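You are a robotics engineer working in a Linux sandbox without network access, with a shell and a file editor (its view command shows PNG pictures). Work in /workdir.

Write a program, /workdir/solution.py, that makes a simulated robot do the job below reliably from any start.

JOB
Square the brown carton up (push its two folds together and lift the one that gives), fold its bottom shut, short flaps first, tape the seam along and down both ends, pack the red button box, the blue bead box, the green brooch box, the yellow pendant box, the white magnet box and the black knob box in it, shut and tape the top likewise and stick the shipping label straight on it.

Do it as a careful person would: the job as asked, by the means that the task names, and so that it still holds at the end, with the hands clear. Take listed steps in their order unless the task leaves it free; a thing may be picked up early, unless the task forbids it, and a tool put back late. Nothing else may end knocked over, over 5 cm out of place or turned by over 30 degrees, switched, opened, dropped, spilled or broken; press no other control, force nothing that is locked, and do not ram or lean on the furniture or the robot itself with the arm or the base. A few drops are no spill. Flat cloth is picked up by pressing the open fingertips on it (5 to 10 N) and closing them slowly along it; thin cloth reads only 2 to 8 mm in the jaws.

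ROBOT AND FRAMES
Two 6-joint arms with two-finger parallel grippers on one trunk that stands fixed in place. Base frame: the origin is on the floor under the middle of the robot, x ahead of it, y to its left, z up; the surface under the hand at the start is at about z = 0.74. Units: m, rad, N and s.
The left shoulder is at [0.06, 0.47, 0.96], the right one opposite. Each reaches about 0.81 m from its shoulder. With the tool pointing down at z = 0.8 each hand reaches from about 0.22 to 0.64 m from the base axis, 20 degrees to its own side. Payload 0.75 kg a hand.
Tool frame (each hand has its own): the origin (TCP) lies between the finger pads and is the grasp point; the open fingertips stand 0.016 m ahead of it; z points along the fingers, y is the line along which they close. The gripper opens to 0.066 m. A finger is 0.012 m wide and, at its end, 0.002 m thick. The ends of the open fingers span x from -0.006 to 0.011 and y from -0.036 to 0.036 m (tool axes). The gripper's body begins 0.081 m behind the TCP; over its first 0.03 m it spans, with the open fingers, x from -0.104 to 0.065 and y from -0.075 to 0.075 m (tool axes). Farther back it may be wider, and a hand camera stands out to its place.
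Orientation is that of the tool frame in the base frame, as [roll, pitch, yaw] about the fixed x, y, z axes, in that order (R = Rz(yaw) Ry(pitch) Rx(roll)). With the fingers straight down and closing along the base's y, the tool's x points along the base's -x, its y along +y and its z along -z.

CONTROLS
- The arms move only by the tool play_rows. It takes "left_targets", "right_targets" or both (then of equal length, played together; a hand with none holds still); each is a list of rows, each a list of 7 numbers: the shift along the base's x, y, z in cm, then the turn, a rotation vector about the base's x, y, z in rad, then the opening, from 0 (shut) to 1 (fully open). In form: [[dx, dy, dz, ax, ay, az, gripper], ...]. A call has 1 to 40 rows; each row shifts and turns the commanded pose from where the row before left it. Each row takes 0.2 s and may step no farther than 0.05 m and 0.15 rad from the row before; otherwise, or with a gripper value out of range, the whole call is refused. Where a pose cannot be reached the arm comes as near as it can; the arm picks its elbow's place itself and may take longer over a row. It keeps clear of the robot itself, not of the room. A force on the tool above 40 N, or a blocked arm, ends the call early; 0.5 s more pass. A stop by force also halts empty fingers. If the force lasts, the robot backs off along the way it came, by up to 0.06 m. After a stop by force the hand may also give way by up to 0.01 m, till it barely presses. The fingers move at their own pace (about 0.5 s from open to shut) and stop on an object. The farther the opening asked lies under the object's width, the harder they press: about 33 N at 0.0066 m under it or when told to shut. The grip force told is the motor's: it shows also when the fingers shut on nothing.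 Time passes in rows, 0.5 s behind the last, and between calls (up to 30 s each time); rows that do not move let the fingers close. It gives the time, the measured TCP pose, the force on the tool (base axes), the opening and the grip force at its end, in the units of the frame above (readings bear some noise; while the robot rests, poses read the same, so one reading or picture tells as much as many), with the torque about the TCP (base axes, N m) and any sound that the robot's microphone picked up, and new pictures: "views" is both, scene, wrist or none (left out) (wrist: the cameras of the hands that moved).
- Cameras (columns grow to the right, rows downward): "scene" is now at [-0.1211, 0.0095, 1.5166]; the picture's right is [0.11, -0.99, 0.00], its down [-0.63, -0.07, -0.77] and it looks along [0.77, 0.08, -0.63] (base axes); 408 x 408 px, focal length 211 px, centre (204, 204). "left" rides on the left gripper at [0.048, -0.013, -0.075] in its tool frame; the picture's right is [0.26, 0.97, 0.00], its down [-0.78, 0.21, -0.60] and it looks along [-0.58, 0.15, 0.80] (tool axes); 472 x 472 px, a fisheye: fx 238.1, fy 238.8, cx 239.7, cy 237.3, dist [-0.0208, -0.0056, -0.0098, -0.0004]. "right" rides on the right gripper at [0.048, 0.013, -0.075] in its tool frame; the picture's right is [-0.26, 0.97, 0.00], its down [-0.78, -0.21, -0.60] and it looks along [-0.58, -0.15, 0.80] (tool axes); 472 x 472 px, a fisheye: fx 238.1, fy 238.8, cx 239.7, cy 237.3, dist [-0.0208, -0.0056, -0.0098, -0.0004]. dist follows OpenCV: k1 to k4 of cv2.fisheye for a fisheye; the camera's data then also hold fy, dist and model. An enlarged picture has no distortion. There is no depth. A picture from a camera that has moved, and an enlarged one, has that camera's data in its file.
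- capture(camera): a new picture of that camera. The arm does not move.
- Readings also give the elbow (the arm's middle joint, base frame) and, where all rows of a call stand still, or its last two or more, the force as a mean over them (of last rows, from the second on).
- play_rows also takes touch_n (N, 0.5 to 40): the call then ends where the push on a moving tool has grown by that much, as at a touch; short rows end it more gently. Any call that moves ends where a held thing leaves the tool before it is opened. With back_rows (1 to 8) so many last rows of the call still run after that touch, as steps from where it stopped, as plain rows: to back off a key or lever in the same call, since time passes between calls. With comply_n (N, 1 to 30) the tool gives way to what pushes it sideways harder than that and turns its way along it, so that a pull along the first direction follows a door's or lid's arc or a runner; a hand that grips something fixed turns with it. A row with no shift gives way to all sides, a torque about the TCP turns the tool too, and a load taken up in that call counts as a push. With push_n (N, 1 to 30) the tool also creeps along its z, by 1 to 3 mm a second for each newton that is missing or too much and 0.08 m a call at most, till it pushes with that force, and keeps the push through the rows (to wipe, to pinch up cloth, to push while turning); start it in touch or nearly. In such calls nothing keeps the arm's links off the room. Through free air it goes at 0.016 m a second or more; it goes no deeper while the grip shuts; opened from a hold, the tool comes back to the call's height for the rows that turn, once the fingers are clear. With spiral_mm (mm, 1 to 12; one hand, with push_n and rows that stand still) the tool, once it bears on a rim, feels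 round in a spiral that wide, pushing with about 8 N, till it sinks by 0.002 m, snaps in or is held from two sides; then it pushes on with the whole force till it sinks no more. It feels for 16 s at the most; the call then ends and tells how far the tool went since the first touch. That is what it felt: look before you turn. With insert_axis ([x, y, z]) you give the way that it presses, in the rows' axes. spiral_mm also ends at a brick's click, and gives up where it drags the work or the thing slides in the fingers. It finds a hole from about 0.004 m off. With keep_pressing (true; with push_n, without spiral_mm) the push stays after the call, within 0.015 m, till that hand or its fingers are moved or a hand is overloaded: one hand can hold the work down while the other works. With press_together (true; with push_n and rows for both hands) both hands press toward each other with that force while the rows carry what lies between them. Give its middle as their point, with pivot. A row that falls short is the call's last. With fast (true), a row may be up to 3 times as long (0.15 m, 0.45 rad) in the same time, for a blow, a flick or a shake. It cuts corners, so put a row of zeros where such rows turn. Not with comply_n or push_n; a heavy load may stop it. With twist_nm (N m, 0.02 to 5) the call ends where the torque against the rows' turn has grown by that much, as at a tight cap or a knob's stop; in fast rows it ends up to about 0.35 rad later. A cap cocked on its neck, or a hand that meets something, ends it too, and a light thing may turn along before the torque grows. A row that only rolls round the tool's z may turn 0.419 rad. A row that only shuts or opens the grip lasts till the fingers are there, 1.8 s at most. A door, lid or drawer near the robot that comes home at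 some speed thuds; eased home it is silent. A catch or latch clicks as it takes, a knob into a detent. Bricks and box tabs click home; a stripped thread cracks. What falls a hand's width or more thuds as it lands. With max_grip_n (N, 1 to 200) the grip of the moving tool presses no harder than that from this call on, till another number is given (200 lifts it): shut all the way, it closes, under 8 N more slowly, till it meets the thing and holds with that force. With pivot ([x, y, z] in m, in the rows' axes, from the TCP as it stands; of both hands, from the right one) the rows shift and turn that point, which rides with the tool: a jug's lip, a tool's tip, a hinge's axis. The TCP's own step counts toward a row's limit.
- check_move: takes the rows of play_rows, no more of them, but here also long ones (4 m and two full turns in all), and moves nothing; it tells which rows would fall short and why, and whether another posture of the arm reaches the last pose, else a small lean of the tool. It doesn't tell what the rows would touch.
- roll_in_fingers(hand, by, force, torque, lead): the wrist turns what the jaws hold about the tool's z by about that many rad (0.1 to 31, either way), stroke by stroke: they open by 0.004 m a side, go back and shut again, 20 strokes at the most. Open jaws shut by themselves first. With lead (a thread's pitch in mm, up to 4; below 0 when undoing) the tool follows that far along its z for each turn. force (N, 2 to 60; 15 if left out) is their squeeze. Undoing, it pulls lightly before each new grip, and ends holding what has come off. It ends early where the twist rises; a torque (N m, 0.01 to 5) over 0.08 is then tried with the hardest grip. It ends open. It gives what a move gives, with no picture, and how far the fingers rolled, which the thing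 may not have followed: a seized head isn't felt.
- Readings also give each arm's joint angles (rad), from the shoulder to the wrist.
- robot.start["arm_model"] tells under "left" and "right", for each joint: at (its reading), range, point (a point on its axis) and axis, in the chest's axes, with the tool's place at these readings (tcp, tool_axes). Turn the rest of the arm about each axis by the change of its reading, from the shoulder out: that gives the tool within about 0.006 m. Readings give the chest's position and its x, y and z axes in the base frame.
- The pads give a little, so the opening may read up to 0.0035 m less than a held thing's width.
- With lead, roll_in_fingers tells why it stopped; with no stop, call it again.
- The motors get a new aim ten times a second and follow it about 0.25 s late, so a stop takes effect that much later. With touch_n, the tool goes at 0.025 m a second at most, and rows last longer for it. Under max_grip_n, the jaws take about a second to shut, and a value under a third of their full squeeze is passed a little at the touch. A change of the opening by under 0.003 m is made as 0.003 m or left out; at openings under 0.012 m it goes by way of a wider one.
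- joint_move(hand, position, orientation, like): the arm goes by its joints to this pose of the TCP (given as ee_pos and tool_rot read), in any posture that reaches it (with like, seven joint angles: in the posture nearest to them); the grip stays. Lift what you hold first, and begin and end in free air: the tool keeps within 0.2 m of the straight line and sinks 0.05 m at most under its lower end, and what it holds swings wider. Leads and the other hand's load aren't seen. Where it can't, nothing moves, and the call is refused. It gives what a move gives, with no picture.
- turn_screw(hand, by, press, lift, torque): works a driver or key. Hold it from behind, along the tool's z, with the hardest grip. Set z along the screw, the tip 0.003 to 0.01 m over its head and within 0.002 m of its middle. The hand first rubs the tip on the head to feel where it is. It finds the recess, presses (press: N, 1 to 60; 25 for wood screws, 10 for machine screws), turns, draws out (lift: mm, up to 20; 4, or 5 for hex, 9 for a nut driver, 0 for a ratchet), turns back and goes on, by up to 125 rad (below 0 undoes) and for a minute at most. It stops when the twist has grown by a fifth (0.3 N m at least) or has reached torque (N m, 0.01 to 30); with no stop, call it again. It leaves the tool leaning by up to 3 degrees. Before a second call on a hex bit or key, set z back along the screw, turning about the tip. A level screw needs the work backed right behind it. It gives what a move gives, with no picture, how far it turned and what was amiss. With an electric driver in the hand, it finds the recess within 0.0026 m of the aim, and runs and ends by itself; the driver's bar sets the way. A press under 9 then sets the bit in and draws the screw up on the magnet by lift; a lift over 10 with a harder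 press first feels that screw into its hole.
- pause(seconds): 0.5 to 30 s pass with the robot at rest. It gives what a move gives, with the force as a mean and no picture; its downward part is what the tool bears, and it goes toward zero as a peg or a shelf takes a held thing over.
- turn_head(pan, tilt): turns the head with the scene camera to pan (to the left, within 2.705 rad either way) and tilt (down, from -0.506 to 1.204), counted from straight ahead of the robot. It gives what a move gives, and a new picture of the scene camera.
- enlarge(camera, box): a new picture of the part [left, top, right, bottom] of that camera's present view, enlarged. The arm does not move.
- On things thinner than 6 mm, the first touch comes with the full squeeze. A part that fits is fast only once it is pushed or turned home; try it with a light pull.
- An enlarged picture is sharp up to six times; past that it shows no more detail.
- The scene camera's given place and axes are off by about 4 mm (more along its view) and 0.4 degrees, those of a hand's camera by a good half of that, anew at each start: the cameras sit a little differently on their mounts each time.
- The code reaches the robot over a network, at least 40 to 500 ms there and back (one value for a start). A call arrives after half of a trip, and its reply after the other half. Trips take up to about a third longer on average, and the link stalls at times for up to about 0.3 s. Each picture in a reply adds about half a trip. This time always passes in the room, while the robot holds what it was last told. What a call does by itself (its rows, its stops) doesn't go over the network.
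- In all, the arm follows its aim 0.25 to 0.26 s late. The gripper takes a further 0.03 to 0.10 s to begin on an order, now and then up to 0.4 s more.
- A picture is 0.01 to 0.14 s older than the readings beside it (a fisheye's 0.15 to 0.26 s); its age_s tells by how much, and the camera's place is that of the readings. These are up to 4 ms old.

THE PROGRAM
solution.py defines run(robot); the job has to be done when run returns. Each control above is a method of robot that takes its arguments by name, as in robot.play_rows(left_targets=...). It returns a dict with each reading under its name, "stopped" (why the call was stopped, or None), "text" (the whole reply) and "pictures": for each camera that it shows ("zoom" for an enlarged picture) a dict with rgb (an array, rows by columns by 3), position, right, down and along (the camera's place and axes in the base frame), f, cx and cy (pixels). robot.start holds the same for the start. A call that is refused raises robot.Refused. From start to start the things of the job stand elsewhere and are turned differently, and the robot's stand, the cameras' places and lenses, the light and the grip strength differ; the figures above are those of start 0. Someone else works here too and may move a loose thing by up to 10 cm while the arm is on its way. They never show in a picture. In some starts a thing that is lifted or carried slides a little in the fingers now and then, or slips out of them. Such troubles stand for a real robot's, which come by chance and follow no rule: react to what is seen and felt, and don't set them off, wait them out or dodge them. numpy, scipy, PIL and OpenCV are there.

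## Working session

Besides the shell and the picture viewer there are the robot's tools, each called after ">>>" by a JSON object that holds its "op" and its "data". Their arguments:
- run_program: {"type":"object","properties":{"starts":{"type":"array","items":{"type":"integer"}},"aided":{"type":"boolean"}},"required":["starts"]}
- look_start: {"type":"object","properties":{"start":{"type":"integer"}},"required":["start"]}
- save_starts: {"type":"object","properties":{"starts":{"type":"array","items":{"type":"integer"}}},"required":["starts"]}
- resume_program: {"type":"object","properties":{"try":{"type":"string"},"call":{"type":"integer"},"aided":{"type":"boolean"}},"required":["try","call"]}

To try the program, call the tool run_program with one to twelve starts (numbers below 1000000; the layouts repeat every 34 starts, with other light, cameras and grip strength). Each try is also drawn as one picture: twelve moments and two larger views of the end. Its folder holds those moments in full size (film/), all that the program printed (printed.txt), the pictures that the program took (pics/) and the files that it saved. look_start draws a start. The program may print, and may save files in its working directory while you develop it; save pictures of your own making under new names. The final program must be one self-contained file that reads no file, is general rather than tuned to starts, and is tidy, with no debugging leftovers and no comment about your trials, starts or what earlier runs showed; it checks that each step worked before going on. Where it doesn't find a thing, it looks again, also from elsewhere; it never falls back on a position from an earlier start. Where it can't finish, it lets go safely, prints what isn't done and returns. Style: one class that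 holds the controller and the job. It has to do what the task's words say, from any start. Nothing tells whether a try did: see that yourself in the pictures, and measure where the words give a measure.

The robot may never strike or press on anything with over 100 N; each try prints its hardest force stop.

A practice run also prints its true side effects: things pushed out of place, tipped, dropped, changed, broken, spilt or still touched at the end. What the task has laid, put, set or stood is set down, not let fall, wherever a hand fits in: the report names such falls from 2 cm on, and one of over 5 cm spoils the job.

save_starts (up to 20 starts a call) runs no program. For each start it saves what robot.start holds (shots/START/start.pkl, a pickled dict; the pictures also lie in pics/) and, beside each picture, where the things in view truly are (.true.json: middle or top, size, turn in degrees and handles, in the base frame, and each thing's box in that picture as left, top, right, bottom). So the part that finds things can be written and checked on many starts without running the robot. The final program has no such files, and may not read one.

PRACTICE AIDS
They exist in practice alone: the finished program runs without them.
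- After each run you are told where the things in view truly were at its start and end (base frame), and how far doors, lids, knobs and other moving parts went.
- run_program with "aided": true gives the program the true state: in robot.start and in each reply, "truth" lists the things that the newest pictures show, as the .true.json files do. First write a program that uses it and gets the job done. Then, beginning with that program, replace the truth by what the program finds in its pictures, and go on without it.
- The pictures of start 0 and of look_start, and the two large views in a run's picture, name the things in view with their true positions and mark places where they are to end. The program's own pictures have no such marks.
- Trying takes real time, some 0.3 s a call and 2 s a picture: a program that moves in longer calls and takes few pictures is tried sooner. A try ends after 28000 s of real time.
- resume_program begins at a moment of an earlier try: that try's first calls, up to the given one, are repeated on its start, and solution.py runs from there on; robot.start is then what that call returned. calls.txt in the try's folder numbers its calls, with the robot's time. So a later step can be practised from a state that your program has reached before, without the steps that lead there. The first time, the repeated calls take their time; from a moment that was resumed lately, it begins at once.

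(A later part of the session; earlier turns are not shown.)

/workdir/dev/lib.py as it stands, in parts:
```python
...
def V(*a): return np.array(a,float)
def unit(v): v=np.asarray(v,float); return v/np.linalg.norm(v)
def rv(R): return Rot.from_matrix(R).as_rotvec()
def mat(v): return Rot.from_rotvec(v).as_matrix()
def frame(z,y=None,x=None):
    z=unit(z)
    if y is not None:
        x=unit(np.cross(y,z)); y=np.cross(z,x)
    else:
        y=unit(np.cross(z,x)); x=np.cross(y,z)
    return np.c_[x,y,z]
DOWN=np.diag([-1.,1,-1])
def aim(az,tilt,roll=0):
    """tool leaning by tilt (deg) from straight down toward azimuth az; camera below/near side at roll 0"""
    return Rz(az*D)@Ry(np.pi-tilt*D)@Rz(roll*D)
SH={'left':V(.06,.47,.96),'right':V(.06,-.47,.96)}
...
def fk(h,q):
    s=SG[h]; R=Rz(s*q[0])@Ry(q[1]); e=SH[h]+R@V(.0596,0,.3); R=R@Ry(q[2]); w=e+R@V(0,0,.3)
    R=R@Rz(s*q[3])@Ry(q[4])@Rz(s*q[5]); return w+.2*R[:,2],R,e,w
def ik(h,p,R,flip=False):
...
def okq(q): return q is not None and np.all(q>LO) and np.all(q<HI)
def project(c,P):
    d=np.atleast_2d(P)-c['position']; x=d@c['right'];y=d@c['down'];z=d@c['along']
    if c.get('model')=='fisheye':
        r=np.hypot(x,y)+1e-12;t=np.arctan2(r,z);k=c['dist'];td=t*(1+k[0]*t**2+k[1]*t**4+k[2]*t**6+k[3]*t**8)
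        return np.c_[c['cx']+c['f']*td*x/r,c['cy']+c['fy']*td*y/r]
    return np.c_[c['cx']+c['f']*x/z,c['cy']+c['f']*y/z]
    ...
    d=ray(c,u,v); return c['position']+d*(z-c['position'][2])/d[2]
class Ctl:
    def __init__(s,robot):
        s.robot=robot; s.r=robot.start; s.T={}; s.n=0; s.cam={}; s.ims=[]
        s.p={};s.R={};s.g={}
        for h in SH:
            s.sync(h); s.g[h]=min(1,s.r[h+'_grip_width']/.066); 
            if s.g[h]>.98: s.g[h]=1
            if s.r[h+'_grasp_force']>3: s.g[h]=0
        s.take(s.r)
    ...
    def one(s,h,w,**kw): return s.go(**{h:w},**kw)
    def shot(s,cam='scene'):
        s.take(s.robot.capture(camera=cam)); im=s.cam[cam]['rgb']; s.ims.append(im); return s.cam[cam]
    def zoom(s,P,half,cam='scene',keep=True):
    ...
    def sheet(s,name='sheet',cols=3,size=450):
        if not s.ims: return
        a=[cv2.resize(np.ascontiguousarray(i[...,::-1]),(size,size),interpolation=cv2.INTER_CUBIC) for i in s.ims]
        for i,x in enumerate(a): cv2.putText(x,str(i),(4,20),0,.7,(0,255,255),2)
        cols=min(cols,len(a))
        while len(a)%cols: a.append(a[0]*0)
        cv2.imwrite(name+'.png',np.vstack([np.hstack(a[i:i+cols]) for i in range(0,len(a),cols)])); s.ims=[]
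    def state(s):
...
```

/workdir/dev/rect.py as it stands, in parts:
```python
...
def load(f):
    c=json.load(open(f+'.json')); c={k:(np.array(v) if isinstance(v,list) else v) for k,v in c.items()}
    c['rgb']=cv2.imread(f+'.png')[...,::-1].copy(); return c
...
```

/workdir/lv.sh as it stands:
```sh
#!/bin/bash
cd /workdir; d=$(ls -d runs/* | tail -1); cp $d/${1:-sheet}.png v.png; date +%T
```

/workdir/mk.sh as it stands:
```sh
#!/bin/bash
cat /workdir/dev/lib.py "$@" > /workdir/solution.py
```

```bash
cd /workdir; cat > dev/fr2.py <<'EOF'
import sys; sys.path.insert(0,'/workdir/dev')
from lib import *
from scipy.optimize import least_squares
def jac(h,q):
    p,R,_,_=fk(h,q);J=np.zeros((6,6))
    for j in range(6):
        d=np.zeros(6);d[j]=1e-6;p1,R1,_,_=fk(h,q+d);J[:3,j]=(p1-p)/1e-6;J[3:,j]=rv(R1@R.T)/1e-6
    return J
for run in ['007_start4','007_start14']:
    log=pickle.load(open(f'runs/{run}/log.pkl','rb'))
    st=pickle.load(open(f'shots/{run.split("start")[1]}/start.pkl','rb'))
    for h in SH:
        qc=np.array([l[h][0] for l in log]);qm=np.array([l[h][1] for l in log])
        tau=np.array([jac(h,l[h][1]).T@np.r_[l[h][2],l[h][3]] for l in log])
        R0=Rot.from_euler('xyz',st[h+'_tool_rot']).as_matrix()
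        def E(x):
            return np.array([qm[i]-ik(h,fk(h,q)[0]+x[:3],fk(h,q)[1]@R0.T@mat(x[3:6])@DOWN) for i,q in enumerate(qc)])
        def res(x): return (E(x)-tau*x[6:12]).ravel()
        s=least_squares(res,np.zeros(12)); e=E(s.x)
        print(run,h,'off',s.x[:6],'1/kp',s.x[6:],'res',res(s.x).reshape(-1,6).std(0))
        dq=np.diff(qm,axis=0,prepend=qm[:1])
        for j in range(6):
            up=dq[:,j]>.004;dn=dq[:,j]<-.004
            print('   ',j,'up %.4f±%.4f  dn %.4f±%.4f  range %.4f %.4f'%(e[up,j].mean(),e[up,j].std(),e[dn,j].mean(),e[dn,j].std(),e[:,j].min(),e[:,j].max()),'tau up %.2f dn %.2f'%(tau[up,j].mean(),tau[dn,j].mean()))
for i in range(24): print(np.round(np.diff(qc,axis=0,prepend=qc[:1])[i]*1000),np.round(dq[i]*1000),np.round(e[i]*1000))
EOF
python3 dev/fr2.py
```

```text
007_start4 left off [ 0.0009 -0.0009  0.0005 -0.0025  0.013  -0.0023] 1/kp [0.0045 0.005  0.0039 0.0048 0.0016 0.0092] res [0.0049 0.0095 0.0045 0.0055 0.006  0.0063]
    0 up -0.0028±0.0040  dn 0.0017±0.0040  range -0.0142 0.0108 tau up -0.20 dn 0.06
    1 up -0.0107±0.0038  dn 0.0110±0.0047  range -0.0174 0.0184 tau up -0.06 dn 0.11
    2 up -0.0052±0.0047  dn 0.0092±0.0039  range -0.0151 0.0165 tau up -1.58 dn 1.97
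    3 up -0.0054±0.0033  dn 0.0024±0.0041  range -0.0116 0.0177 tau up -0.04 dn -0.03
    4 up -0.0028±0.0057  dn 0.0051±0.0035  range -0.0149 0.0109 tau up -0.41 dn 0.03
    5 up -0.0019±0.0060  dn 0.0024±0.0056  range -0.0182 0.0120 tau up -0.01 dn 0.01
007_start4 right off [ 0.001   0.0013  0.0125  0.0104 -0.0024  0.004 ] 1/kp [ 0.0049  0.0101  0.0041 -0.0015  0.0014  0.0837] res [0.0041 0.0108 0.0043 0.0087 0.0064 0.0077]
    0 up -0.0027±0.0040  dn 0.0026±0.0037  range -0.0120 0.0125 tau up -0.26 dn 0.19
    1 up -0.0037±0.0029  dn 0.0225±0.0036  range -0.0079 0.0288 tau up -0.07 dn 0.79
    2 up -0.0009±0.0046  dn 0.0140±0.0046  range -0.0081 0.0237 tau up -1.79 dn 1.89
    3 up -0.0006±0.0087  dn 0.0018±0.0074  range -0.0225 0.0263 tau up 0.00 dn -0.03
    4 up -0.0010±0.0049  dn 0.0098±0.0040  range -0.0099 0.0163 tau up -0.12 dn 0.09
    5 up -0.0004±0.0081  dn 0.0009±0.0092  range -0.0205 0.0162 tau up -0.01 dn 0.01
007_start14 left off [ 0.0009 -0.0003  0.0036 -0.0022  0.0059 -0.0014] 1/kp [0.0087 0.0071 0.0035 0.01   0.0019 0.0056] res [0.0041 0.0089 0.0038 0.0049 0.0047 0.0052]
    0 up -0.0035±0.0031  dn 0.0031±0.0041  range -0.0085 0.0102 tau up -0.14 dn 0.15
    1 up -0.0102±0.0022  dn 0.0104±0.0035  range -0.0151 0.0192 tau up -0.08 dn 0.11
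    2 up -0.0039±0.0034  dn 0.0076±0.0026  range -0.0090 0.0142 tau up -1.35 dn 1.47
    3 up -0.0055±0.0038  dn 0.0032±0.0031  range -0.0124 0.0079 tau up -0.08 dn 0.05
    4 up -0.0031±0.0033  dn 0.0051±0.0033  range -0.0089 0.0097 tau up -0.29 dn 0.10
    5 up -0.0019±0.0044  dn 0.0022±0.0048  range -0.0113 0.0114 tau up -0.01 dn 0.01
007_start14 right off [-0.0003  0.001   0.0105  0.0085 -0.0033  0.0017] 1/kp [0.0055 0.0085 0.0048 0.0061 0.0006 0.0408] res [0.0033 0.0103 0.0031 0.008  0.0052 0.008 ]
    0 up -0.0030±0.0016  dn 0.0032±0.0031  range -0.0066 0.0106 tau up -0.19 dn 0.34
    1 up -0.0028±0.0016  dn 0.0235±0.0022  range -0.0060 0.0269 tau up -0.05 dn 0.78
    2 up -0.0018±0.0029  dn 0.0170±0.0017  range -0.0077 0.0214 tau up -2.07 dn 2.04
    3 up -0.0016±0.0079  dn 0.0025±0.0074  range -0.0228 0.0194 tau up 0.04 dn -0.00
    4 up 0.0008±0.0039  dn 0.0097±0.0027  range -0.0058 0.0147 tau up -0.21 dn 0.10
    5 up -0.0037±0.0063  dn 0.0015±0.0091  range -0.0174 0.0212 tau up -0.01 dn 0.00
[0. 0. 0. 0. 0. 0.] [0. 0. 0. 0. 0. 0.] [ 4. -3. 21. -2.  7.  5.]
[ 28.  13.   2. -27. -41.  56.] [ 21.  10.   0. -23. -44.  49.] [-3. -6. 18. -1.  6.  1.]
[ -9.   1.  -1. -18.   6.  14.] [ -4.   3.   0. -14.  -3.   9.] [ 2. -3. 18.  3. -2. -4.]
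[ -7.   6.   4.  11. -12.  12.] [-7.  7.  0.  5. -6. 12.] [ 2. -2. 14. -4.  5. -4.]
[ -68. -148.   44.  132.  201. -131.] [ -73. -116.   20.  124.  205. -114.] [-2. 26. -5.  0.  3. -3.]
[ 24.  -5.   5. -57.  21.  50.] [ 19.  -6.   7. -56.  17.  42.] [ -7.  25.  -4.   1.   1. -10.]
[  7.  -9.   7. -13.  -5.  -7.] [  9.  -8.  10. -17.   0.   2.] [-4. 26.  0. -3.  5.  1.]
[-8.  3. -2.  9.  6. -3.] [0. 0. 0. 3. 0. 0.] [ 4. 23.  3. -9. -1.  3.]
[ 149.  -77.  -73. -256. -145.  158.] [ 141.  -72.  -63. -226. -141.  136.] [-3. 23. 18.  4. 11.  1.]
[  5.  20.  14. -16.  -6. -16.] [  6.   0.   0. -20.  -9. -10.] [-2.  4.  4. -1.  7.  8.]
[ 9.  5.  6. 10.  4. 17.] [8. 0. 4. 6. 0. 5.] [-4. -1.  1. -4.  4. -5.]
[  0.   6.  -4.  11.   1. -14.] [4. 5. 0. 3. 0. 0.] [  0.  -2.   5. -11.   2.   9.]
[-94. -32. -80. 205. -66. 285.] [-87.  -3. -63. 197. -66. 288.] [ 3. 26. 18. -6. 11. -4.]
[-18.  29.  15. -17.  17. -14.] [-14.   0.   0. -14.   7.   0.] [ 7. -2.  1. -2.  0. 10.]
[  5.  -1.  -6.  16. -19.  -8.] [ 0.  1.  0. 11. -9. -5.] [ 2. -0.  7. -8. 10. 14.]
[-3.  5. -9. -2. -5. -1.] [ 1.  6. -2. -7. -4.  2.] [  6.   0.  15. -14.  12.  17.]
[ 108.   70.   31. -127.  170. -149.] [  98.   63.   14. -110.  168. -166.] [-3. -3. -0.  5.  4.  1.]
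[-28. -19.  10.   8. -41.  54.] [-17.   0.  14.   0. -37.  49.] [ 8. 15.  2. -4. 10. -4.]
[-9. -7. -6.  1. -2. 18.] [-11.   0.   2.   5.  -1.  21.] [ 6. 22. 11. -0. 12. -2.]
[ -8.  -3.  -8.   4. -10.  -9.] [-10.   0.   0.   9. -13.  -9.] [ 3. 24. 19.  4.  8. -0.]
[ -85.  -26.  -11.  231. -110. -287.] [ -79.  -20.  -18.  211.  -96. -269.] [ 11.  25.  15. -23.  14.  21.]
[-22.  -7. -10.  45. -10. -50.] [-30.  -7.  -8.  65. -14. -66.] [ 3. 24. 18. -3.  9.  5.]
[ 3.  2. -9. 12. 11. 17.] [  0.   0. -11.   8.   2.  14.] [-0. 22. 16. -5. -0.  0.]
[  3.   9.  -3.  10. -17. -13.] [ 0.  0. -2.  9. -7. -9.] [-3. 13. 17. -8. 10.  5.]
```

```bash
cd /workdir; python3 - <<'EOF'
s=open('dev/lib.py').read()
a=s.index('class Ctl:'); b=s.index("    def shot(s")
new='''def iknear(h,p,R,q0):
    best=None
    for f in (False,True):
        q=ik(h,p,R,f)
        if q is None: return None
        for j in (3,5): q[j]+=2*np.pi*np.round((q0[j]-q[j])/(2*np.pi))
        if best is None or np.abs(q-q0).sum()<np.abs(best-q0).sum(): best=q
    return best
PLAY=V(.003,.012,.008,.003,.004,.002)
class Ctl:
    def __init__(s,robot):
        s.robot=robot; s.r=robot.start; s.T={}; s.n=0; s.cam={}; s.ims=[]
        s.p={};s.R={};s.g={};s.q={};s.dir={};s.cmd={}
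        for h in SH:
            s.sync(h); s.g[h]=min(1,s.r[h+'_grip_width']/.066); 
            if s.g[h]>.98: s.g[h]=1
            if s.r[h+'_grasp_force']>3: s.g[h]=0
        s.take(s.r)
    def pos(s,h): return np.array(s.r[h+'_ee_pos'])
    def rot(s,h): return Rot.from_euler('xyz',s.r[h+'_tool_rot']).as_matrix()
    def F(s,h): return np.array(s.r[h+'_ft_force'])
    def qm(s,h): return iknear(h,s.pos(h),s.rot(h),np.array(s.r[h+'_joint angles'])[[0,1,3,4,5,6]])
    def sync(s,h):
        s.p[h]=s.pos(h); s.R[h]=s.rot(h); s.q[h]=s.qm(h); s.dir[h]=np.zeros(6); s.cmd[h]=(s.p[h],s.R[h])
    def take(s,r):
        if 'left_ee_pos' in r: s.r=r
        for t in r.get('truth') or []: s.T[t['name'].replace('brown carton ','')]=t
        for k,v in (r.get('pictures') or {}).items(): s.cam[k]=v
        return r
    def dump(s,f='ctl.pkl'): pickle.dump((s.p,s.R,s.g,s.q,s.dir,s.cmd,s.T),open(f,'wb'))
    def go(s,left=None,right=None,step=.025,turn=.1,n=None,hold=0,say=True,free=True,joint=False,fix=0,**kw):
        W={h:(list(w) if isinstance(w,list) else [w]) for h,w in(('left',left),('right',right)) if w is not None}
        m=max(len(w) for w in W.values()); N=np.ones(m,int); Q={}
        for h,w in W.items():
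            w+= [(None,None,None)]*(m-len(w)); p,R,g,q=s.p[h],s.R[h],s.g[h],s.q[h]; Q[h]=[]
            for i,(p1,R1,g1) in enumerate(w):
                p1=p if p1 is None else np.asarray(p1,float); R1=R if R1 is None else R1; g1=g if g1 is None else g1
                w[i]=(p1,R1,g1); L=np.linalg.norm(p1-p); A=np.linalg.norm(rv(R1@R.T))
                if joint:
                    q1=ik(h,p1,R1,joint=='flip'); assert okq(q1),(h,p1,q1)
                    F=[fk(h,q+(q1-q)*t) for t in np.linspace(0,1,21)]; q=q1; Q[h].append(q1)
                    L=20*max(np.linalg.norm(a[0]-b[0]) for a,b in zip(F,F[1:])); A=20*max(np.linalg.norm(rv(a[1]@b[1].T)) for a,b in zip(F,F[1:]))
                N[i]=max(N[i],np.ceil(L/step-1e-6),np.ceil(A/turn-1e-6),n or 1); p,R=p1,R1
        rows={};track={}
        for h,w in W.items():
            p,R,g,q,d,(cp,cR)=s.p[h],s.R[h],s.g[h],s.q[h],s.dir[h],s.cmd[h]; rows[h]=[];track[h]=[]
            for i,((p1,R1,g1),k) in enumerate(zip(w,N)):
                om=rv(R1@R.T); qa=q
                for t in np.arange(1,k+1)/k:
                    q1=qa+(Q[h][i]-qa)*t if joint else iknear(h,p+(p1-p)*t,mat(om*t)@R,q)
                    assert okq(q1),(h,p+(p1-p)*t,q1)
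                    d=np.clip(d+(q1-q)/.002,-1,1); q=q1
                    a,B,_,_=fk(h,q+PLAY*d); gg=float(np.clip(g+(g1-g)*t,0,1))
                    dp=a-cp; dw=rv(B@cR.T); dp*=min(1,.0495/(np.linalg.norm(dp)+1e-9)); dw*=min(1,.148/(np.linalg.norm(dw)+1e-9))
                    cp=cp+dp;cR=mat(dw)@cR
                    rows[h].append([*map(float,dp*100),*map(float,dw),gg]); track[h].append((q,d,(cp,cR),gg))
                p,R,g=p1,R1,g1
            rows[h]+=[[0]*6+[rows[h][-1][6]]]*hold; track[h]+=[track[h][-1]]*hold
        tot=int(N.sum())+hold
        for a in range(0,tot,40):
            r=s.take(s.robot.play_rows(**{h+'_targets':x[a:a+40] for h,x in rows.items()},**kw))
            for h in rows:
                s.q[h],s.dir[h],s.cmd[h],s.g[h]=track[h][min(a+40,tot)-1]; s.p[h],s.R[h]=fk(h,s.q[h])[:2]
            if r['stopped']: break
        if say:
            extra=[l for l in r['text'].split('\\n') if not l.startswith(('left_','right_','chest','head','time_s')) and 'joints allow' not in l]
            print(f"t{r['time_s']:.0f}",*[f"{h[0]}{np.round(s.pos(h)*1000).astype(int)} e{np.round((s.pos(h)-s.p[h])*1000).astype(int)} r{np.linalg.norm(rv(s.rot(h)@s.R[h].T))/D:.1f} F{np.round(s.F(h)).astype(int)}"+(f" w{r[h+'_grip_width']*1000:.1f}/{r[h+'_grasp_force']:.0f}" if s.g[h]<.99 else '') for h in rows])
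            if r['stopped'] or extra: print('   STOP',r['stopped'],extra)
        for h in rows:
            if r['stopped']: s.sync(h)
            elif free is True or free==h:
                s.cmd[h]=fk(h,s.qm(h)+PLAY*s.dir[h])[:2]; s.q[h]=s.qm(h)
        if fix and not r['stopped']:
            bad=[h for h in rows if np.linalg.norm(s.pos(h)-s.p[h])>.002]
            if bad: return s.go(**{h:(None,None,None) for h in bad},fix=fix-1,say=say,hold=1)
        return r
    def one(s,h,w,**kw): return s.go(**{h:w},**kw)
'''
open('dev/lib.py','w').write(s[:a]+new+s[b:])
EOF
cat > dev/e4.py <<'EOF'
def run(robot):
    c=Ctl(robot)
    c.go(left=(V(.3,.45,1.05),aim(0,10),1),say=False)
    P=V(.42,-.03,1.12); views=[]
    c.shot(); C=c.cam['scene']['position']; d=unit(P-C)
    z=unit(np.cross(d,V(0,0,1)))*-1
    for k,(R,g) in enumerate([(frame(z,y=d),1),(frame(z,x=-d),1),(frame(z,x=-d),0),(frame(z,y=-d),0),(frame(z,x=d),1)]):
        pp=P+.03*z
        try:
            c.go(right=(pp,R,g),hold=3,joint=True,fix=2)
        except AssertionError as e: print(e); continue
        cam=c.zoom(P-.06*z,.17,keep=False); views.append((cam,c.pos('right'),c.rot('right')))
    pickle.dump(views,open('views.pkl','wb'))
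    for p in [(.4,-.1,.9),(.4,-.1,.85),(.4,-.05,.85),(.42,-.05,.86),(.38,-.08,.87),(.38,-.08,.84)]:
        c.go(right=(V(*p),aim(45,30),1),joint=True)
EOF
./mk.sh dev/e4.py
```

```text
(no output)
```

>>> {"op": "run_program", "data": {"starts": [4]}}

```text
start 4: the program ran to its end; ended at 42 s after 25 calls; force stops 0; side effects: none; picture: runs/008_start4/film.png
truly, at the start (base frame, m): red button box middle [0.395, 0.397, 0.769], turned -87.0 degrees; brown carton inside top [0.423, 0.1, 0.818], turned -90.0 degrees; blue bead box middle [0.395, 0.303, 0.769], turned -94.0 degrees; green brooch box middle [0.485, 0.397, 0.769], turned -89.0 degrees; yellow pendant box middle [0.485, 0.303, 0.769], turned -87.0 degrees; white magnet box middle [0.575, 0.397, 0.769], turned -94.0 degrees; black knob box middle [0.575, 0.303, 0.769], turned -89.0 degrees; shipping label middle [0.5, -0.407, 0.827], turned -90.0 degrees; brown carton back bottom flap middle [0.379, -0.05, 0.751], turned to 0.0 degrees (shut 90.0, open 0.0); brown carton front bottom flap middle [0.379, 0.1, 0.742], turned to 0.0 degrees (shut 90.0, open 0.0); brown carton left bottom flap middle [0.383, 0.13, 0.748], turned to 0.0 degrees (shut 90.0, open 0.0); brown carton back wall middle [0.466, -0.05, 0.751], turned to 178.0 degrees (shut 90.0, open 0.0); brown carton left wall middle [0.465, 0.13, 0.748], turned to 2.0 degrees (shut 90.0, open 0.0); brown carton back top flap middle [0.552, -0.05, 0.751], turned to 0.0 degrees (shut 90.0, open 0.0); brown carton front top flap middle [0.552, 0.1, 0.742], turned to 0.0 degrees (shut 90.0, open 0.0); brown carton left top flap middle [0.548, 0.13, 0.748], turned to 0.0 degrees (shut 90.0, open 0.0)
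truly, at the end (base frame, m): red button box middle [0.395, 0.397, 0.769], turned -87.0 degrees; brown carton inside top [0.423, 0.1, 0.818], turned -90.0 degrees; blue bead box middle [0.395, 0.303, 0.769], turned -94.0 degrees; green brooch box middle [0.485, 0.397, 0.769], turned -89.0 degrees; yellow pendant box middle [0.485, 0.303, 0.769], turned -87.0 degrees; white magnet box middle [0.575, 0.397, 0.769], turned -94.0 degrees; black knob box middle [0.575, 0.303, 0.769], turned -89.0 degrees; shipping label middle [0.5, -0.407, 0.827], turned -90.0 degrees; brown carton back bottom flap middle [0.379, -0.05, 0.751], turned to 0.0 degrees (shut 90.0, open 0.0); brown carton back wall middle [0.466, -0.05, 0.751], turned to 178.0 degrees (shut 90.0, open 0.0); brown carton front bottom flap middle [0.379, 0.1, 0.742], turned to 0.0 degrees (shut 90.0, open 0.0); brown carton back top flap middle [0.552, -0.05, 0.751], turned to 0.0 degrees (shut 90.0, open 0.0); brown carton left bottom flap middle [0.383, 0.13, 0.748], turned to 0.0 degrees (shut 90.0, open 0.0); brown carton left wall middle [0.465, 0.13, 0.748], turned to 2.0 degrees (shut 90.0, open 0.0); red tape gun middle [0.504, -0.26, 0.781], turned 0.0 degrees; brown carton front top flap middle [0.552, 0.1, 0.742], turned to 0.0 degrees (shut 90.0, open 0.0)
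truly, parts that move: brown carton back bottom flap turns from 90 (shut) to 0 (open) degrees: 0 at the start, 0 to 0 on the way, 0 at the end; brown carton front bottom flap turns from 90 (shut) to 0 (open) degrees: 0 at the start, 0 to 0 on the way, 0 at the end; brown carton left bottom flap turns from 90 (shut) to 0 (open) degrees: 0 at the start, 0 to 0 on the way, 0 at the end; brown carton back wall turns from 90 (shut) to 0 (open) degrees: 178 at the start, 178 to 178 on the way, 178 at the end; brown carton left wall turns from 90 (shut) to 0 (open) degrees: 2 at the start, 2 to 2 on the way, 2 at the end; brown carton back top flap turns from 90 (shut) to 0 (open) degrees: 0 at the start, 0 to 0 on the way, 0 at the end; brown carton front top flap turns from 90 (shut) to 0 (open) degrees: 0 at the start, 0 to 0 on the way, 0 at the end; brown carton left top flap turns from 90 (shut) to 0 (open) degrees: 0 at the start, 0 to 0 on the way, 0 at the end
t9 r[ 427    2 1113] e[ 5  2 -7] r3.5 F[ 6  5 -2]
t10 r[ 422    0 1120] e[0 0 0] r0.2 F[6 7 0]
t14 r[ 418    0 1116] e[-3  0 -4] r2.5 F[-1  0 -4]
t15 r[ 423    0 1123] e[1 0 3] r0.6 F[ 6  4 -1]
t16 r[ 421    2 1124] e[0 2 4] r0.7 F[8 6 0]
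t18 r[ 421   -1 1120] e[-1 -1  0] r0.3 F[6 4 0] w0.0/26
t22 r[ 420   -1 1121] e[-2 -1  1] r2.0 F[-5 -3 -2] w0.0/26
t23 r[ 422   -1 1122] e[ 0 -1  2] r0.5 F[4 2 1] w0.0/26
t24 r[ 422    0 1120] e[1 0 0] r0.4 F[2 1 3] w0.0/26
t29 r[ 419    2 1119] e[-2  2 -1] r2.4 F[-7 -4 -2]
t30 r[ 425    0 1117] e[ 3  0 -3] r0.5 F[8 4 0]
t31 r[ 421   -1 1118] e[ 0 -1 -2] r0.3 F[8 6 0]
t37 r[ 395 -105  906] e[-5 -5  6] r2.2 F[ 6  6 -1]
t38 r[ 398 -102  856] e[-2 -2  5] r0.4 F[0 2 3]
t39 r[400 -48 846] e[ 0  2 -4] r0.2 F[-5 -7  0]
t40 r[420 -50 860] e[0 0 0] r0.1 F[-6 -6  0]
t41 r[382 -78 866] e[ 2  2 -4] r0.7 F[ 5  6 -2]
t42 r[378 -79 849] e[-2  1  9] r0.6 F[2 2 3]
```

```bash
cd /workdir; cat > dev/gv.py <<'EOF'
import sys,glob; sys.path.insert(0,'/workdir/dev')
from lib import *
V_=pickle.load(open(sorted(glob.glob('runs/*/views.pkl'))[-1],'rb')); out=[]
for c,p,R in V_:
    d=unit(p-c['position']); ax=0 if abs(R[:,1]@d)>.7 else 1
    res=.0005; zs=np.arange(-.24,.04,res); us=np.arange(-.14,.14,res); U,Z=np.meshgrid(us,zs)
    uv=project(c,p+U.reshape(-1,1)*R[:,ax]+Z.reshape(-1,1)*R[:,2]).astype(np.float32)
    im=cv2.remap(c['rgb'],uv[:,0].reshape(U.shape),uv[:,1].reshape(U.shape),cv2.INTER_CUBIC)[...,::-1]; im=(255*(im/255.)**.55).astype(np.uint8).copy()
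    for v in np.arange(-.24,.04,.02): r=int(round((v+.24)/res)); im[r,::4]=(0,255,0); cv2.putText(im,f'{v*100:.0f}',(0,r),0,.4,(0,255,255),1)
    for v in np.arange(-.14,.139,.02): r=int(round((v+.14)/res)); im[::4,r]=(0,255,0); cv2.putText(im,'xy'[ax]+f'{v*100:.0f}',(r-8,10),0,.35,(0,255,255),1)
    out.append(im)
while len(out)%3: out.append(out[0]*0)
cv2.imwrite('v.png',np.vstack([np.hstack(out[i:i+3]) for i in range(0,len(out),3)]))
EOF
python3 dev/gv.py
```

```text
(no output)
```

View /workdir/v.png

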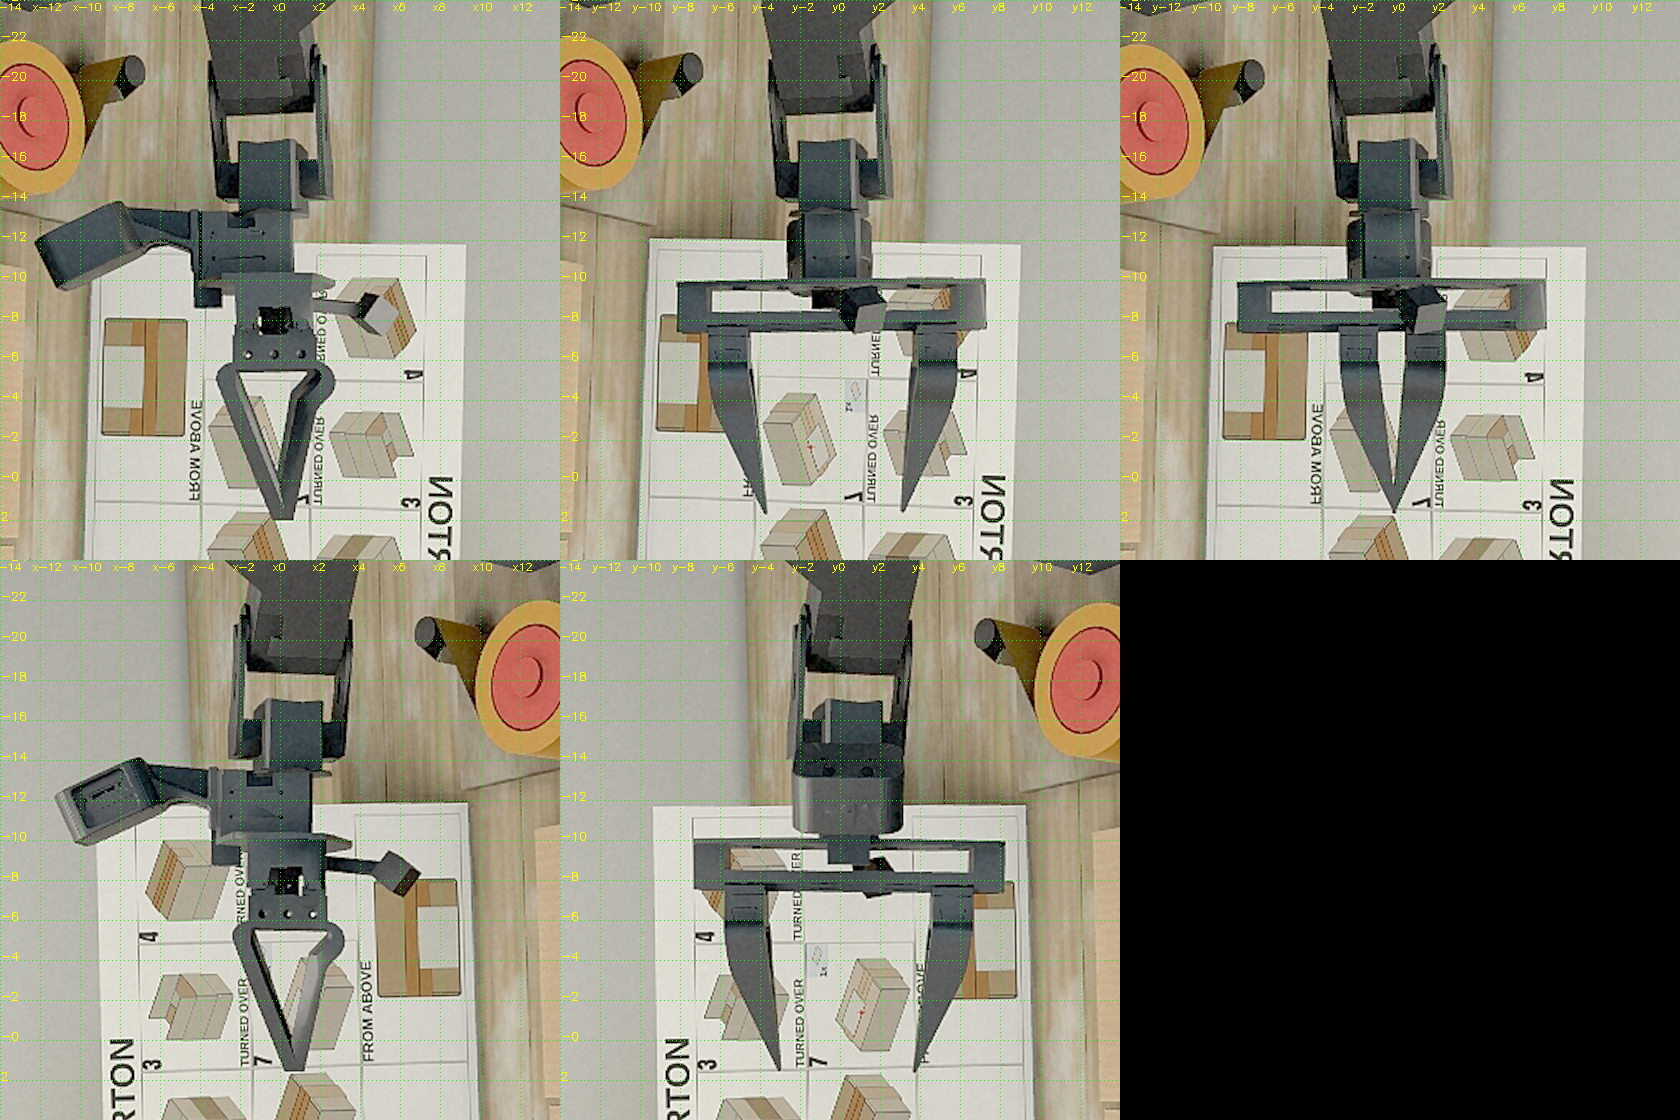

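```bash
cd /workdir; cat > dev/e5.py <<'EOF'
def run(robot):
    c=Ctl(robot)
    x=.465
    RL=aim(-90,15); RR=aim(90,15)
    c.go(left=(V(x,.222,.85),RL,1),right=(V(x,-.166,.85),RR,1),say=False)
    c.go(left=(V(x,.222,.785),RL,1),right=(V(x,-.166,.785),RR,1),fix=1,say=False)
    c.go(left=(V(x,.222,.758),RL,1),right=(V(x,-.166,.759),RR,1),free=False,step=.01)
    c.go(left=(V(x,.208,.758),RL,1),right=(V(x,-.148,.759),RR,1),step=.005,free=False)
    c.state()
    for a in (10,30,50,70,90,110):
        t=a*D
        c.go(right=(V(x,-.005-.142*np.cos(t),.757+.142*np.sin(t)),aim(90,15+a/3),1),left=(V(x,.208+a*.00005,.758),aim(-90,15+min(a,60)/3),1),step=.008,free=False)
        c.state()
        if a in(30,70,110): c.zoom(V(x,0.02,.8),.28)
    c.go(right=(V(x,-.1,.95),aim(90,40),1))
    c.state();c.zoom(V(x,0.02,.8),.28)
    robot.pause(seconds=10); c.state()
    c.sheet(cols=2,size=500)
EOF
./mk.sh dev/e5.py
```

```text
(no output)
```

>>> {"op": "run_program", "data": {"starts": [4], "aided": true}}

```text
start 4: the program ran to its end; ended at 34 s after 26 calls; force stops 0; side effects: none; picture: runs/009_start4/film.png
truly, at the start (base frame, m): red button box middle [0.395, 0.397, 0.769], turned -87.0 degrees; brown carton inside top [0.423, 0.1, 0.818], turned -90.0 degrees; blue bead box middle [0.395, 0.303, 0.769], turned -94.0 degrees; green brooch box middle [0.485, 0.397, 0.769], turned -89.0 degrees; yellow pendant box middle [0.485, 0.303, 0.769], turned -87.0 degrees; white magnet box middle [0.575, 0.397, 0.769], turned -94.0 degrees; black knob box middle [0.575, 0.303, 0.769], turned -89.0 degrees; shipping label middle [0.5, -0.407, 0.827], turned -90.0 degrees; brown carton back bottom flap middle [0.379, -0.05, 0.751],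 turned to 0.0 degrees (shut 90.0, open 0.0); brown carton front bottom flap middle [0.379, 0.1, 0.742], turned to 0.0 degrees (shut 90.0, open 0.0); brown carton left bottom flap middle [0.383, 0.13, 0.748], turned to 0.0 degrees (shut 90.0, open 0.0); brown carton back wall middle [0.466, -0.05, 0.751], turned to 178.0 degrees (shut 90.0, open 0.0); brown carton left wall middle [0.465, 0.13, 0.748], turned to 2.0 degrees (shut 90.0, open 0.0); brown carton back top flap middle [0.552, -0.05, 0.751], turned to 0.0 degrees (shut 90.0, open 0.0); brown carton front top flap middle [0.552, 0.1, 0.742], turned to 0.0 degrees (shut 90.0, open 0.0); brown carton left top flap middle [0.548, 0.13, 0.748], turned to 0.0 degrees (shut 90.0, open 0.0)
truly, at the end (base frame, m): brown carton middle [0.482, 0.095, 0.742], turned -93.0 degrees; red button box middle [0.395, 0.397, 0.769], turned -87.0 degrees; brown carton inside top [0.44, 0.097, 0.818], turned -93.0 degrees; blue bead box middle [0.395, 0.304, 0.769], turned -95.0 degrees; green brooch box middle [0.485, 0.397, 0.769], turned -89.0 degrees; yellow pendant box middle [0.484, 0.303, 0.769], turned -88.0 degrees; white magnet box middle [0.575, 0.397, 0.769], turned -94.0 degrees; black knob box middle [0.575, 0.303, 0.769], turned -89.0 degrees; shipping label middle [0.5, -0.407, 0.827], turned -90.0 degrees; brown carton left wall middle [0.485, 0.158, 0.806], turned to 54.5 degrees (shut 90.0, open 0.0); brown carton left bottom flap middle [0.402, 0.161, 0.805], turned to 1.4 degrees (shut 90.0, open 0.0); brown carton left top flap middle [0.567, 0.154, 0.806], turned to -0.0 degrees (shut 90.0, open 0.0); order board middle [0.485, 0.351, 0.746], turned -90.0 degrees; brown carton back wall middle [0.477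, 0.008, 0.868], turned to 125.5 degrees (shut 90.0, open 0.0); brown carton front bottom flap middle [0.395, 0.099, 0.742], turned to 0.5 degrees (shut 90.0, open 0.0); brown carton right wall middle [0.474, -0.055, 0.804], turned to 54.5 degrees (shut 90.0, open 0.0)
truly, parts that move: brown carton back bottom flap turns from 90 (shut) to 0 (open) degrees: 0 at the start, 0 to 0 on the way, 0 at the end; brown carton front bottom flap turns from 90 (shut) to 0 (open) degrees: 0 at the start, 0 to 0.5 on the way, 0.5 at the end; brown carton left bottom flap turns from 90 (shut) to 0 (open) degrees: 0 at the start, 0 to 1.4 on the way, 1.4 at the end; brown carton back wall turns from 90 (shut) to 0 (open) degrees: 178 at the start, 90.6 to 178 on the way, 125.5 at the end; brown carton left wall turns from 90 (shut) to 0 (open) degrees: 2 at the start, 2 to 116.8 on the way, 54.5 at the end; brown carton back top flap turns from 90 (shut) to 0 (open) degrees: 0 at the start, 0 to 0 on the way, 0 at the end; brown carton front top flap turns from 90 (shut) to 0 (open) degrees: 0 at the start, 0 to 0 on the way, 0 at the end; brown carton left top flap turns from 90 (shut) to 0 (open) degrees: 0 at the start, 0 to 0 on the way, -0 at the end
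t7 l[466 224 757] e[ 1  2 -1] r0.5 F[ 2 -1  3] r[ 465 -165  767] e[0 1 8] r0.8 F[-1  0  6]
t8 l[466 218 756] e[ 1 10 -2] r0.8 F[-8 10  6] r[ 468 -158  762] e[  3 -10   3] r0.5 F[ -7 -12   4]
    btf=0 bw=178 fbf=0 in[0.427, 0.107, 0.82] -92.0 lbf=0 ltf=0 lw=2
t10 l[468 218 756] e[ 3 10 -2] r1.2 F[5 4 3] r[ 467 -157  773] e[  2 -12  -9] r1.6 F[ 8 -1 -4]
    bbf=0 bw=178 fbf=0 in[0.433, 0.11, 0.823] -90.0 lbf=0 ltf=0 lw=2
t12 l[469 222 755] e[ 4 13 -3] r1.2 F[2 9 4] r[ 470 -142  822] e[  5 -14  -6] r1.4 F[ 1 -8 -1]
    bbf=0 bw=153 in[0.434, 0.109, 0.82] -91.0 lbf=0 ltf=0 lw=27 rbf=-0
t14 l[469 225 754] e[ 4 14 -4] r1.1 F[ 1 10  2] r[ 474 -106  870] e[  9 -10   4] r1.2 F[ 0 -9  2]
    C[0.479, 0.11, 0.744] yaw-90.0 tilt1 bbf=0 bw=129 in[0.437, 0.108, 0.821] -90.0 lbf=0 ltf=0 lw=51 rbf=-0
t16 l[470 223 756] e[ 5 11 -2] r1.4 F[4 8 8] r[473 -58 899] e[ 8 -5  9] r1.2 F[-5 -9  6]
    C[0.48, 0.106, 0.747] yaw-91.0 tilt3 bbf=0 bw=104 in[0.438, 0.103, 0.823] -91.0 lbf=0 ltf=0 lw=76 rbf=-0
t18 l[475 230 757] e[10 18 -1] r3.8 F[ 4 16 11] r[482 -21 905] e[ 17 -16   6] r1.8 F[-13 -25   9]
    C[0.489, 0.111, 0.747] yaw-91.0 tilt3 bw=91 in[0.447, 0.107, 0.824] -91.0 lbf=0 ltf=0 lw=89 rbf=-0 rw=89
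t20 l[472 229 758] e[ 7 15  0] r2.4 F[ 4 13  0] r[479  33 892] e[ 14 -11   1] r1.6 F[-12 -21   5]
    C[0.485, 0.09, 0.744] yaw-92.0 tilt1 in[0.443, 0.09, 0.821] -92.0 lbf=1 ltf=0 lw=117 rbf=-0 rtf=-0 rw=117
t23 r[ 471 -100  947] e[ 6  0 -3] r0.8 F[ 8  5 -1]
    C[0.482, 0.095, 0.742] yaw-93.0 tilt0 bw=126 fbf=0 in[0.44, 0.097, 0.818] -93.0 lbf=1 ltf=-0 lw=54 rw=54
    C[0.482, 0.095, 0.742] yaw-93.0 tilt0 bw=126 fbf=0 in[0.44, 0.097, 0.818] -93.0 lbf=1 ltf=-0 lw=54 rw=54
```

```bash
/workdir/lv.sh
```

```text
03:31:50
```

View /workdir/v.png

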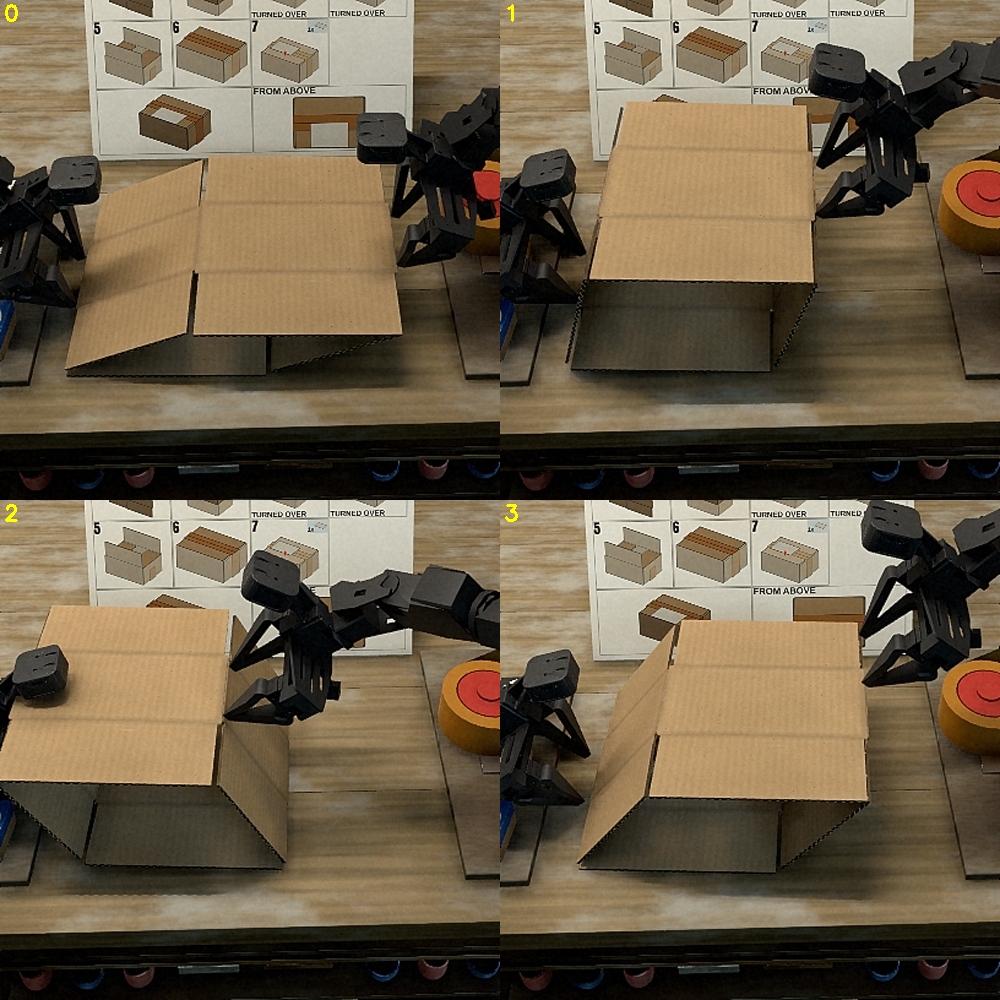

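```bash
cd /workdir; cat > dev/e6.py <<'EOF'
def square(c):
    x=.465
    RL=aim(-90,15); RR=aim(90,15)
    c.go(left=(V(x,.222,.85),RL,1),right=(V(x,-.166,.85),RR,1),say=False)
    c.go(left=(V(x,.222,.785),RL,1),right=(V(x,-.166,.785),RR,1),fix=1,say=False)
    c.go(left=(V(x,.222,.758),RL,1),right=(V(x,-.166,.759),RR,1),free=False,step=.01,say=False)
    c.go(left=(V(x,.208,.758),RL,1),right=(V(x,-.148,.759),RR,1),step=.005,free=False,say=False)
    L=[];R=[]
    for a in (10,20,30,50,70,90,105):
        t=a*D; sh=V(-.05,-.09,0)*min(a/80,1)
        R.append((V(x,-.005-.145*np.cos(t),.757+.142*np.sin(t))+sh,aim(90,15+a/3),1)); L.append((V(x,.208+a*.00005,.758)+sh,aim(-90,15+min(a,60)/2.4),1))
    c.go(left=L,right=R,step=.012,free=False); c.state()
    c.go(right=(V(.415,-.2,.93),aim(90,30),1),say=False); c.state()
def run(robot):
    c=Ctl(robot); square(c)
    for top in (120,135,150,165):
        a=c.T['left wall']['now']; C=np.array(c.T['brown carton']['centre']); y0=C[1]-.105+.03
        P=lambda a,dz=0: V(C[0],y0-.15*np.cos(a*D),.746+.016+.15*np.sin(a*D)+dz)
        c.go(left=(V(C[0],C[1]+.12,.758),aim(-90,40),1),right=(P(a,.03),aim(80,20),1),say=False)
        c.go(right=(P(a,-.004),None,1),step=.01,free=False,say=False)
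        c.go(right=[(P(b,-.006),aim(80,25),1) for b in np.linspace(a,105,5)[1:]],step=.01,free=False); c.state()
        c.go(left=(V(C[0],C[1]+.25,.9),aim(-90,40),1),say=False)
        p=P(105)
        c.go(right=(V(p[0],p[1],P(top)[2]),None,1),step=.01,free=False); c.state(); c.zoom(V(.42,0.02,.8),.28)
        c.go(right=(V(p[0],p[1],.94),None,1),step=.01,say=False); c.state()
        if c.T['left wall']['now']>88: break
        C=np.array(c.T['brown carton']['centre']);c.go(left=(V(C[0],C[1]+.14,.8),aim(-90,40),1),say=False)
    c.zoom(V(.42,0.02,.8),.28)
    c.go(right=(V(.38,-.27,.95),aim(0,0),1),say=False,joint=True); c.shot();c.ims.pop()
    H=np.array(c.T['red tape gun']['handles'][0])+V(.045,0,0)
    c.go(right=(H+V(0,0,.06),aim(0,0),1),fix=1,say=False)
    c.go(right=(H+V(0,0,.008),aim(0,0),1),fix=1)
    c.go(right=(None,None,0),hold=4,free=False)
    c.go(right=(H+V(0,0,.12),None,0)); c.zoom(H+V(0.05,0,.1),.2); print(c.T['red tape gun'])
    c.sheet(cols=3,size=450)
EOF
./mk.sh dev/e6.py
```

```text
(no output)
```

>>> {"op": "run_program", "data": {"starts": [4], "aided": true}}

```text
start 4: the program crashed; ended at 16 s after 9 calls; force stops 0; side effects: carton left is still touched; picture: runs/010_start4/film.png
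truly, at the start (base frame, m): red button box middle [0.395, 0.397, 0.769], turned -87.0 degrees; brown carton inside top [0.423, 0.1, 0.818], turned -90.0 degrees; blue bead box middle [0.395, 0.303, 0.769], turned -94.0 degrees; green brooch box middle [0.485, 0.397, 0.769], turned -89.0 degrees; yellow pendant box middle [0.485, 0.303, 0.769], turned -87.0 degrees; white magnet box middle [0.575, 0.397, 0.769], turned -94.0 degrees; black knob box middle [0.575, 0.303, 0.769], turned -89.0 degrees; shipping label middle [0.5, -0.407, 0.827], turned -90.0 degrees; brown carton back bottom flap middle [0.379, -0.05, 0.751], turned to 0.0 degrees (shut 90.0, open 0.0); brown carton front bottom flap middle [0.379, 0.1, 0.742], turned to 0.0 degrees (shut 90.0, open 0.0); brown carton left bottom flap middle [0.383, 0.13, 0.748], turned to 0.0 degrees (shut 90.0, open 0.0); brown carton back wall middle [0.466, -0.05, 0.751], turned to 178.0 degrees (shut 90.0, open 0.0); brown carton left wall middle [0.465, 0.13, 0.748], turned to 2.0 degrees (shut 90.0, open 0.0); brown carton back top flap middle [0.552, -0.05, 0.751], turned to 0.0 degrees (shut 90.0, open 0.0); brown carton front top flap middle [0.552, 0.1, 0.742], turned to 0.0 degrees (shut 90.0, open 0.0); brown carton left top flap middle [0.548, 0.13, 0.748], turned to 0.0 degrees (shut 90.0, open 0.0)
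truly, at the end (base frame, m): red button box middle [0.395, 0.397, 0.769], turned -87.0 degrees; brown carton inside top [0.415, 0.038, 0.818], turned -89.0 degrees; blue bead box middle [0.395, 0.303, 0.769], turned -94.0 degrees; green brooch box middle [0.485, 0.397, 0.769], turned -89.0 degrees; yellow pendant box middle [0.485, 0.303, 0.769], turned -87.0 degrees; white magnet box middle [0.575, 0.397, 0.769], turned -94.0 degrees; black knob box middle [0.575, 0.303, 0.769], turned -89.0 degrees; shipping label middle [0.504, -0.427, 0.827], turned -89.0 degrees; brown carton left wall middle [0.456, 0.069, 0.748], turned to 2.0 degrees (shut 90.0, open 0.0); brown carton left bottom flap middle [0.374, 0.067, 0.748], turned to 0.2 degrees (shut 90.0, open 0.0); brown carton left top flap middle [0.538, 0.071, 0.748], turned to 0.0 degrees (shut 90.0, open 0.0); brown carton front bottom flap middle [0.37, 0.037, 0.742], turned to 0.0 degrees (shut 90.0, open 0.0); brown carton right bottom flap middle [0.378, -0.143, 0.744], turned to 0.0 degrees (shut 90.0, open 0.0); red tape gun middle [0.504, -0.28, 0.781], turned 1.0 degrees; brown carton back bottom flap middle [0.373, -0.113, 0.751], turned to 0.0 degrees (shut 90.0, open 0.0); brown carton back wall middle [0.46, -0.111, 0.751], turned to 178.0 degrees (shut 90.0, open 0.0)
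truly, parts that move: brown carton back bottom flap turns from 90 (shut) to 0 (open) degrees: 0 at the start, 0 to 0 on the way, 0 at the end; brown carton front bottom flap turns from 90 (shut) to 0 (open) degrees: 0 at the start, 0 to 0 on the way, 0 at the end; brown carton left bottom flap turns from 90 (shut) to 0 (open) degrees: 0 at the start, 0 to 0.2 on the way, 0.2 at the end; brown carton back wall turns from 90 (shut) to 0 (open) degrees: 178 at the start, 178 to 178 on the way, 178 at the end; brown carton left wall turns from 90 (shut) to 0 (open) degrees: 2 at the start, 2 to 2 on the way, 2 at the end; brown carton back top flap turns from 90 (shut) to 0 (open) degrees: 0 at the start, 0 to 0 on the way, 0 at the end; brown carton front top flap turns from 90 (shut) to 0 (open) degrees: 0 at the start, 0 to 0 on the way, 0 at the end; brown carton left top flap turns from 90 (shut) to 0 (open) degrees: 0 at the start, 0 to 0 on the way, 0 at the end
t14 l[428 142 757] e[13 19 -1] r3.1 F[-3 18 13] r[416 -56 896] e[1 1 2] r0.6 F[-6 -4  2]
    bbf=0 btf=0 bw=178 fbf=0 ftf=0 in[0.414, 0.038, 0.818] -89.0 lbf=0 ltf=0 lw=2
    bbf=0 bw=178 fbf=0 ftf=0 in[0.415, 0.038, 0.818] -89.0 lbf=0 ltf=0 lw=2
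Traceback (most recent call last):
  File "solution.py", line 172, in run
    a=c.T['left wall']['now']; C=np.array(c.T['brown carton']['centre']); y0=C[1]-.105+.03
                                          ~~~^^^^^^^^^^^^^^^^
KeyError: 'brown carton'
```

```bash
/workdir/lv.sh
```

```text
03:33:49cp: cannot stat 'runs/010_start4/sheet.png': No such file or directory
```

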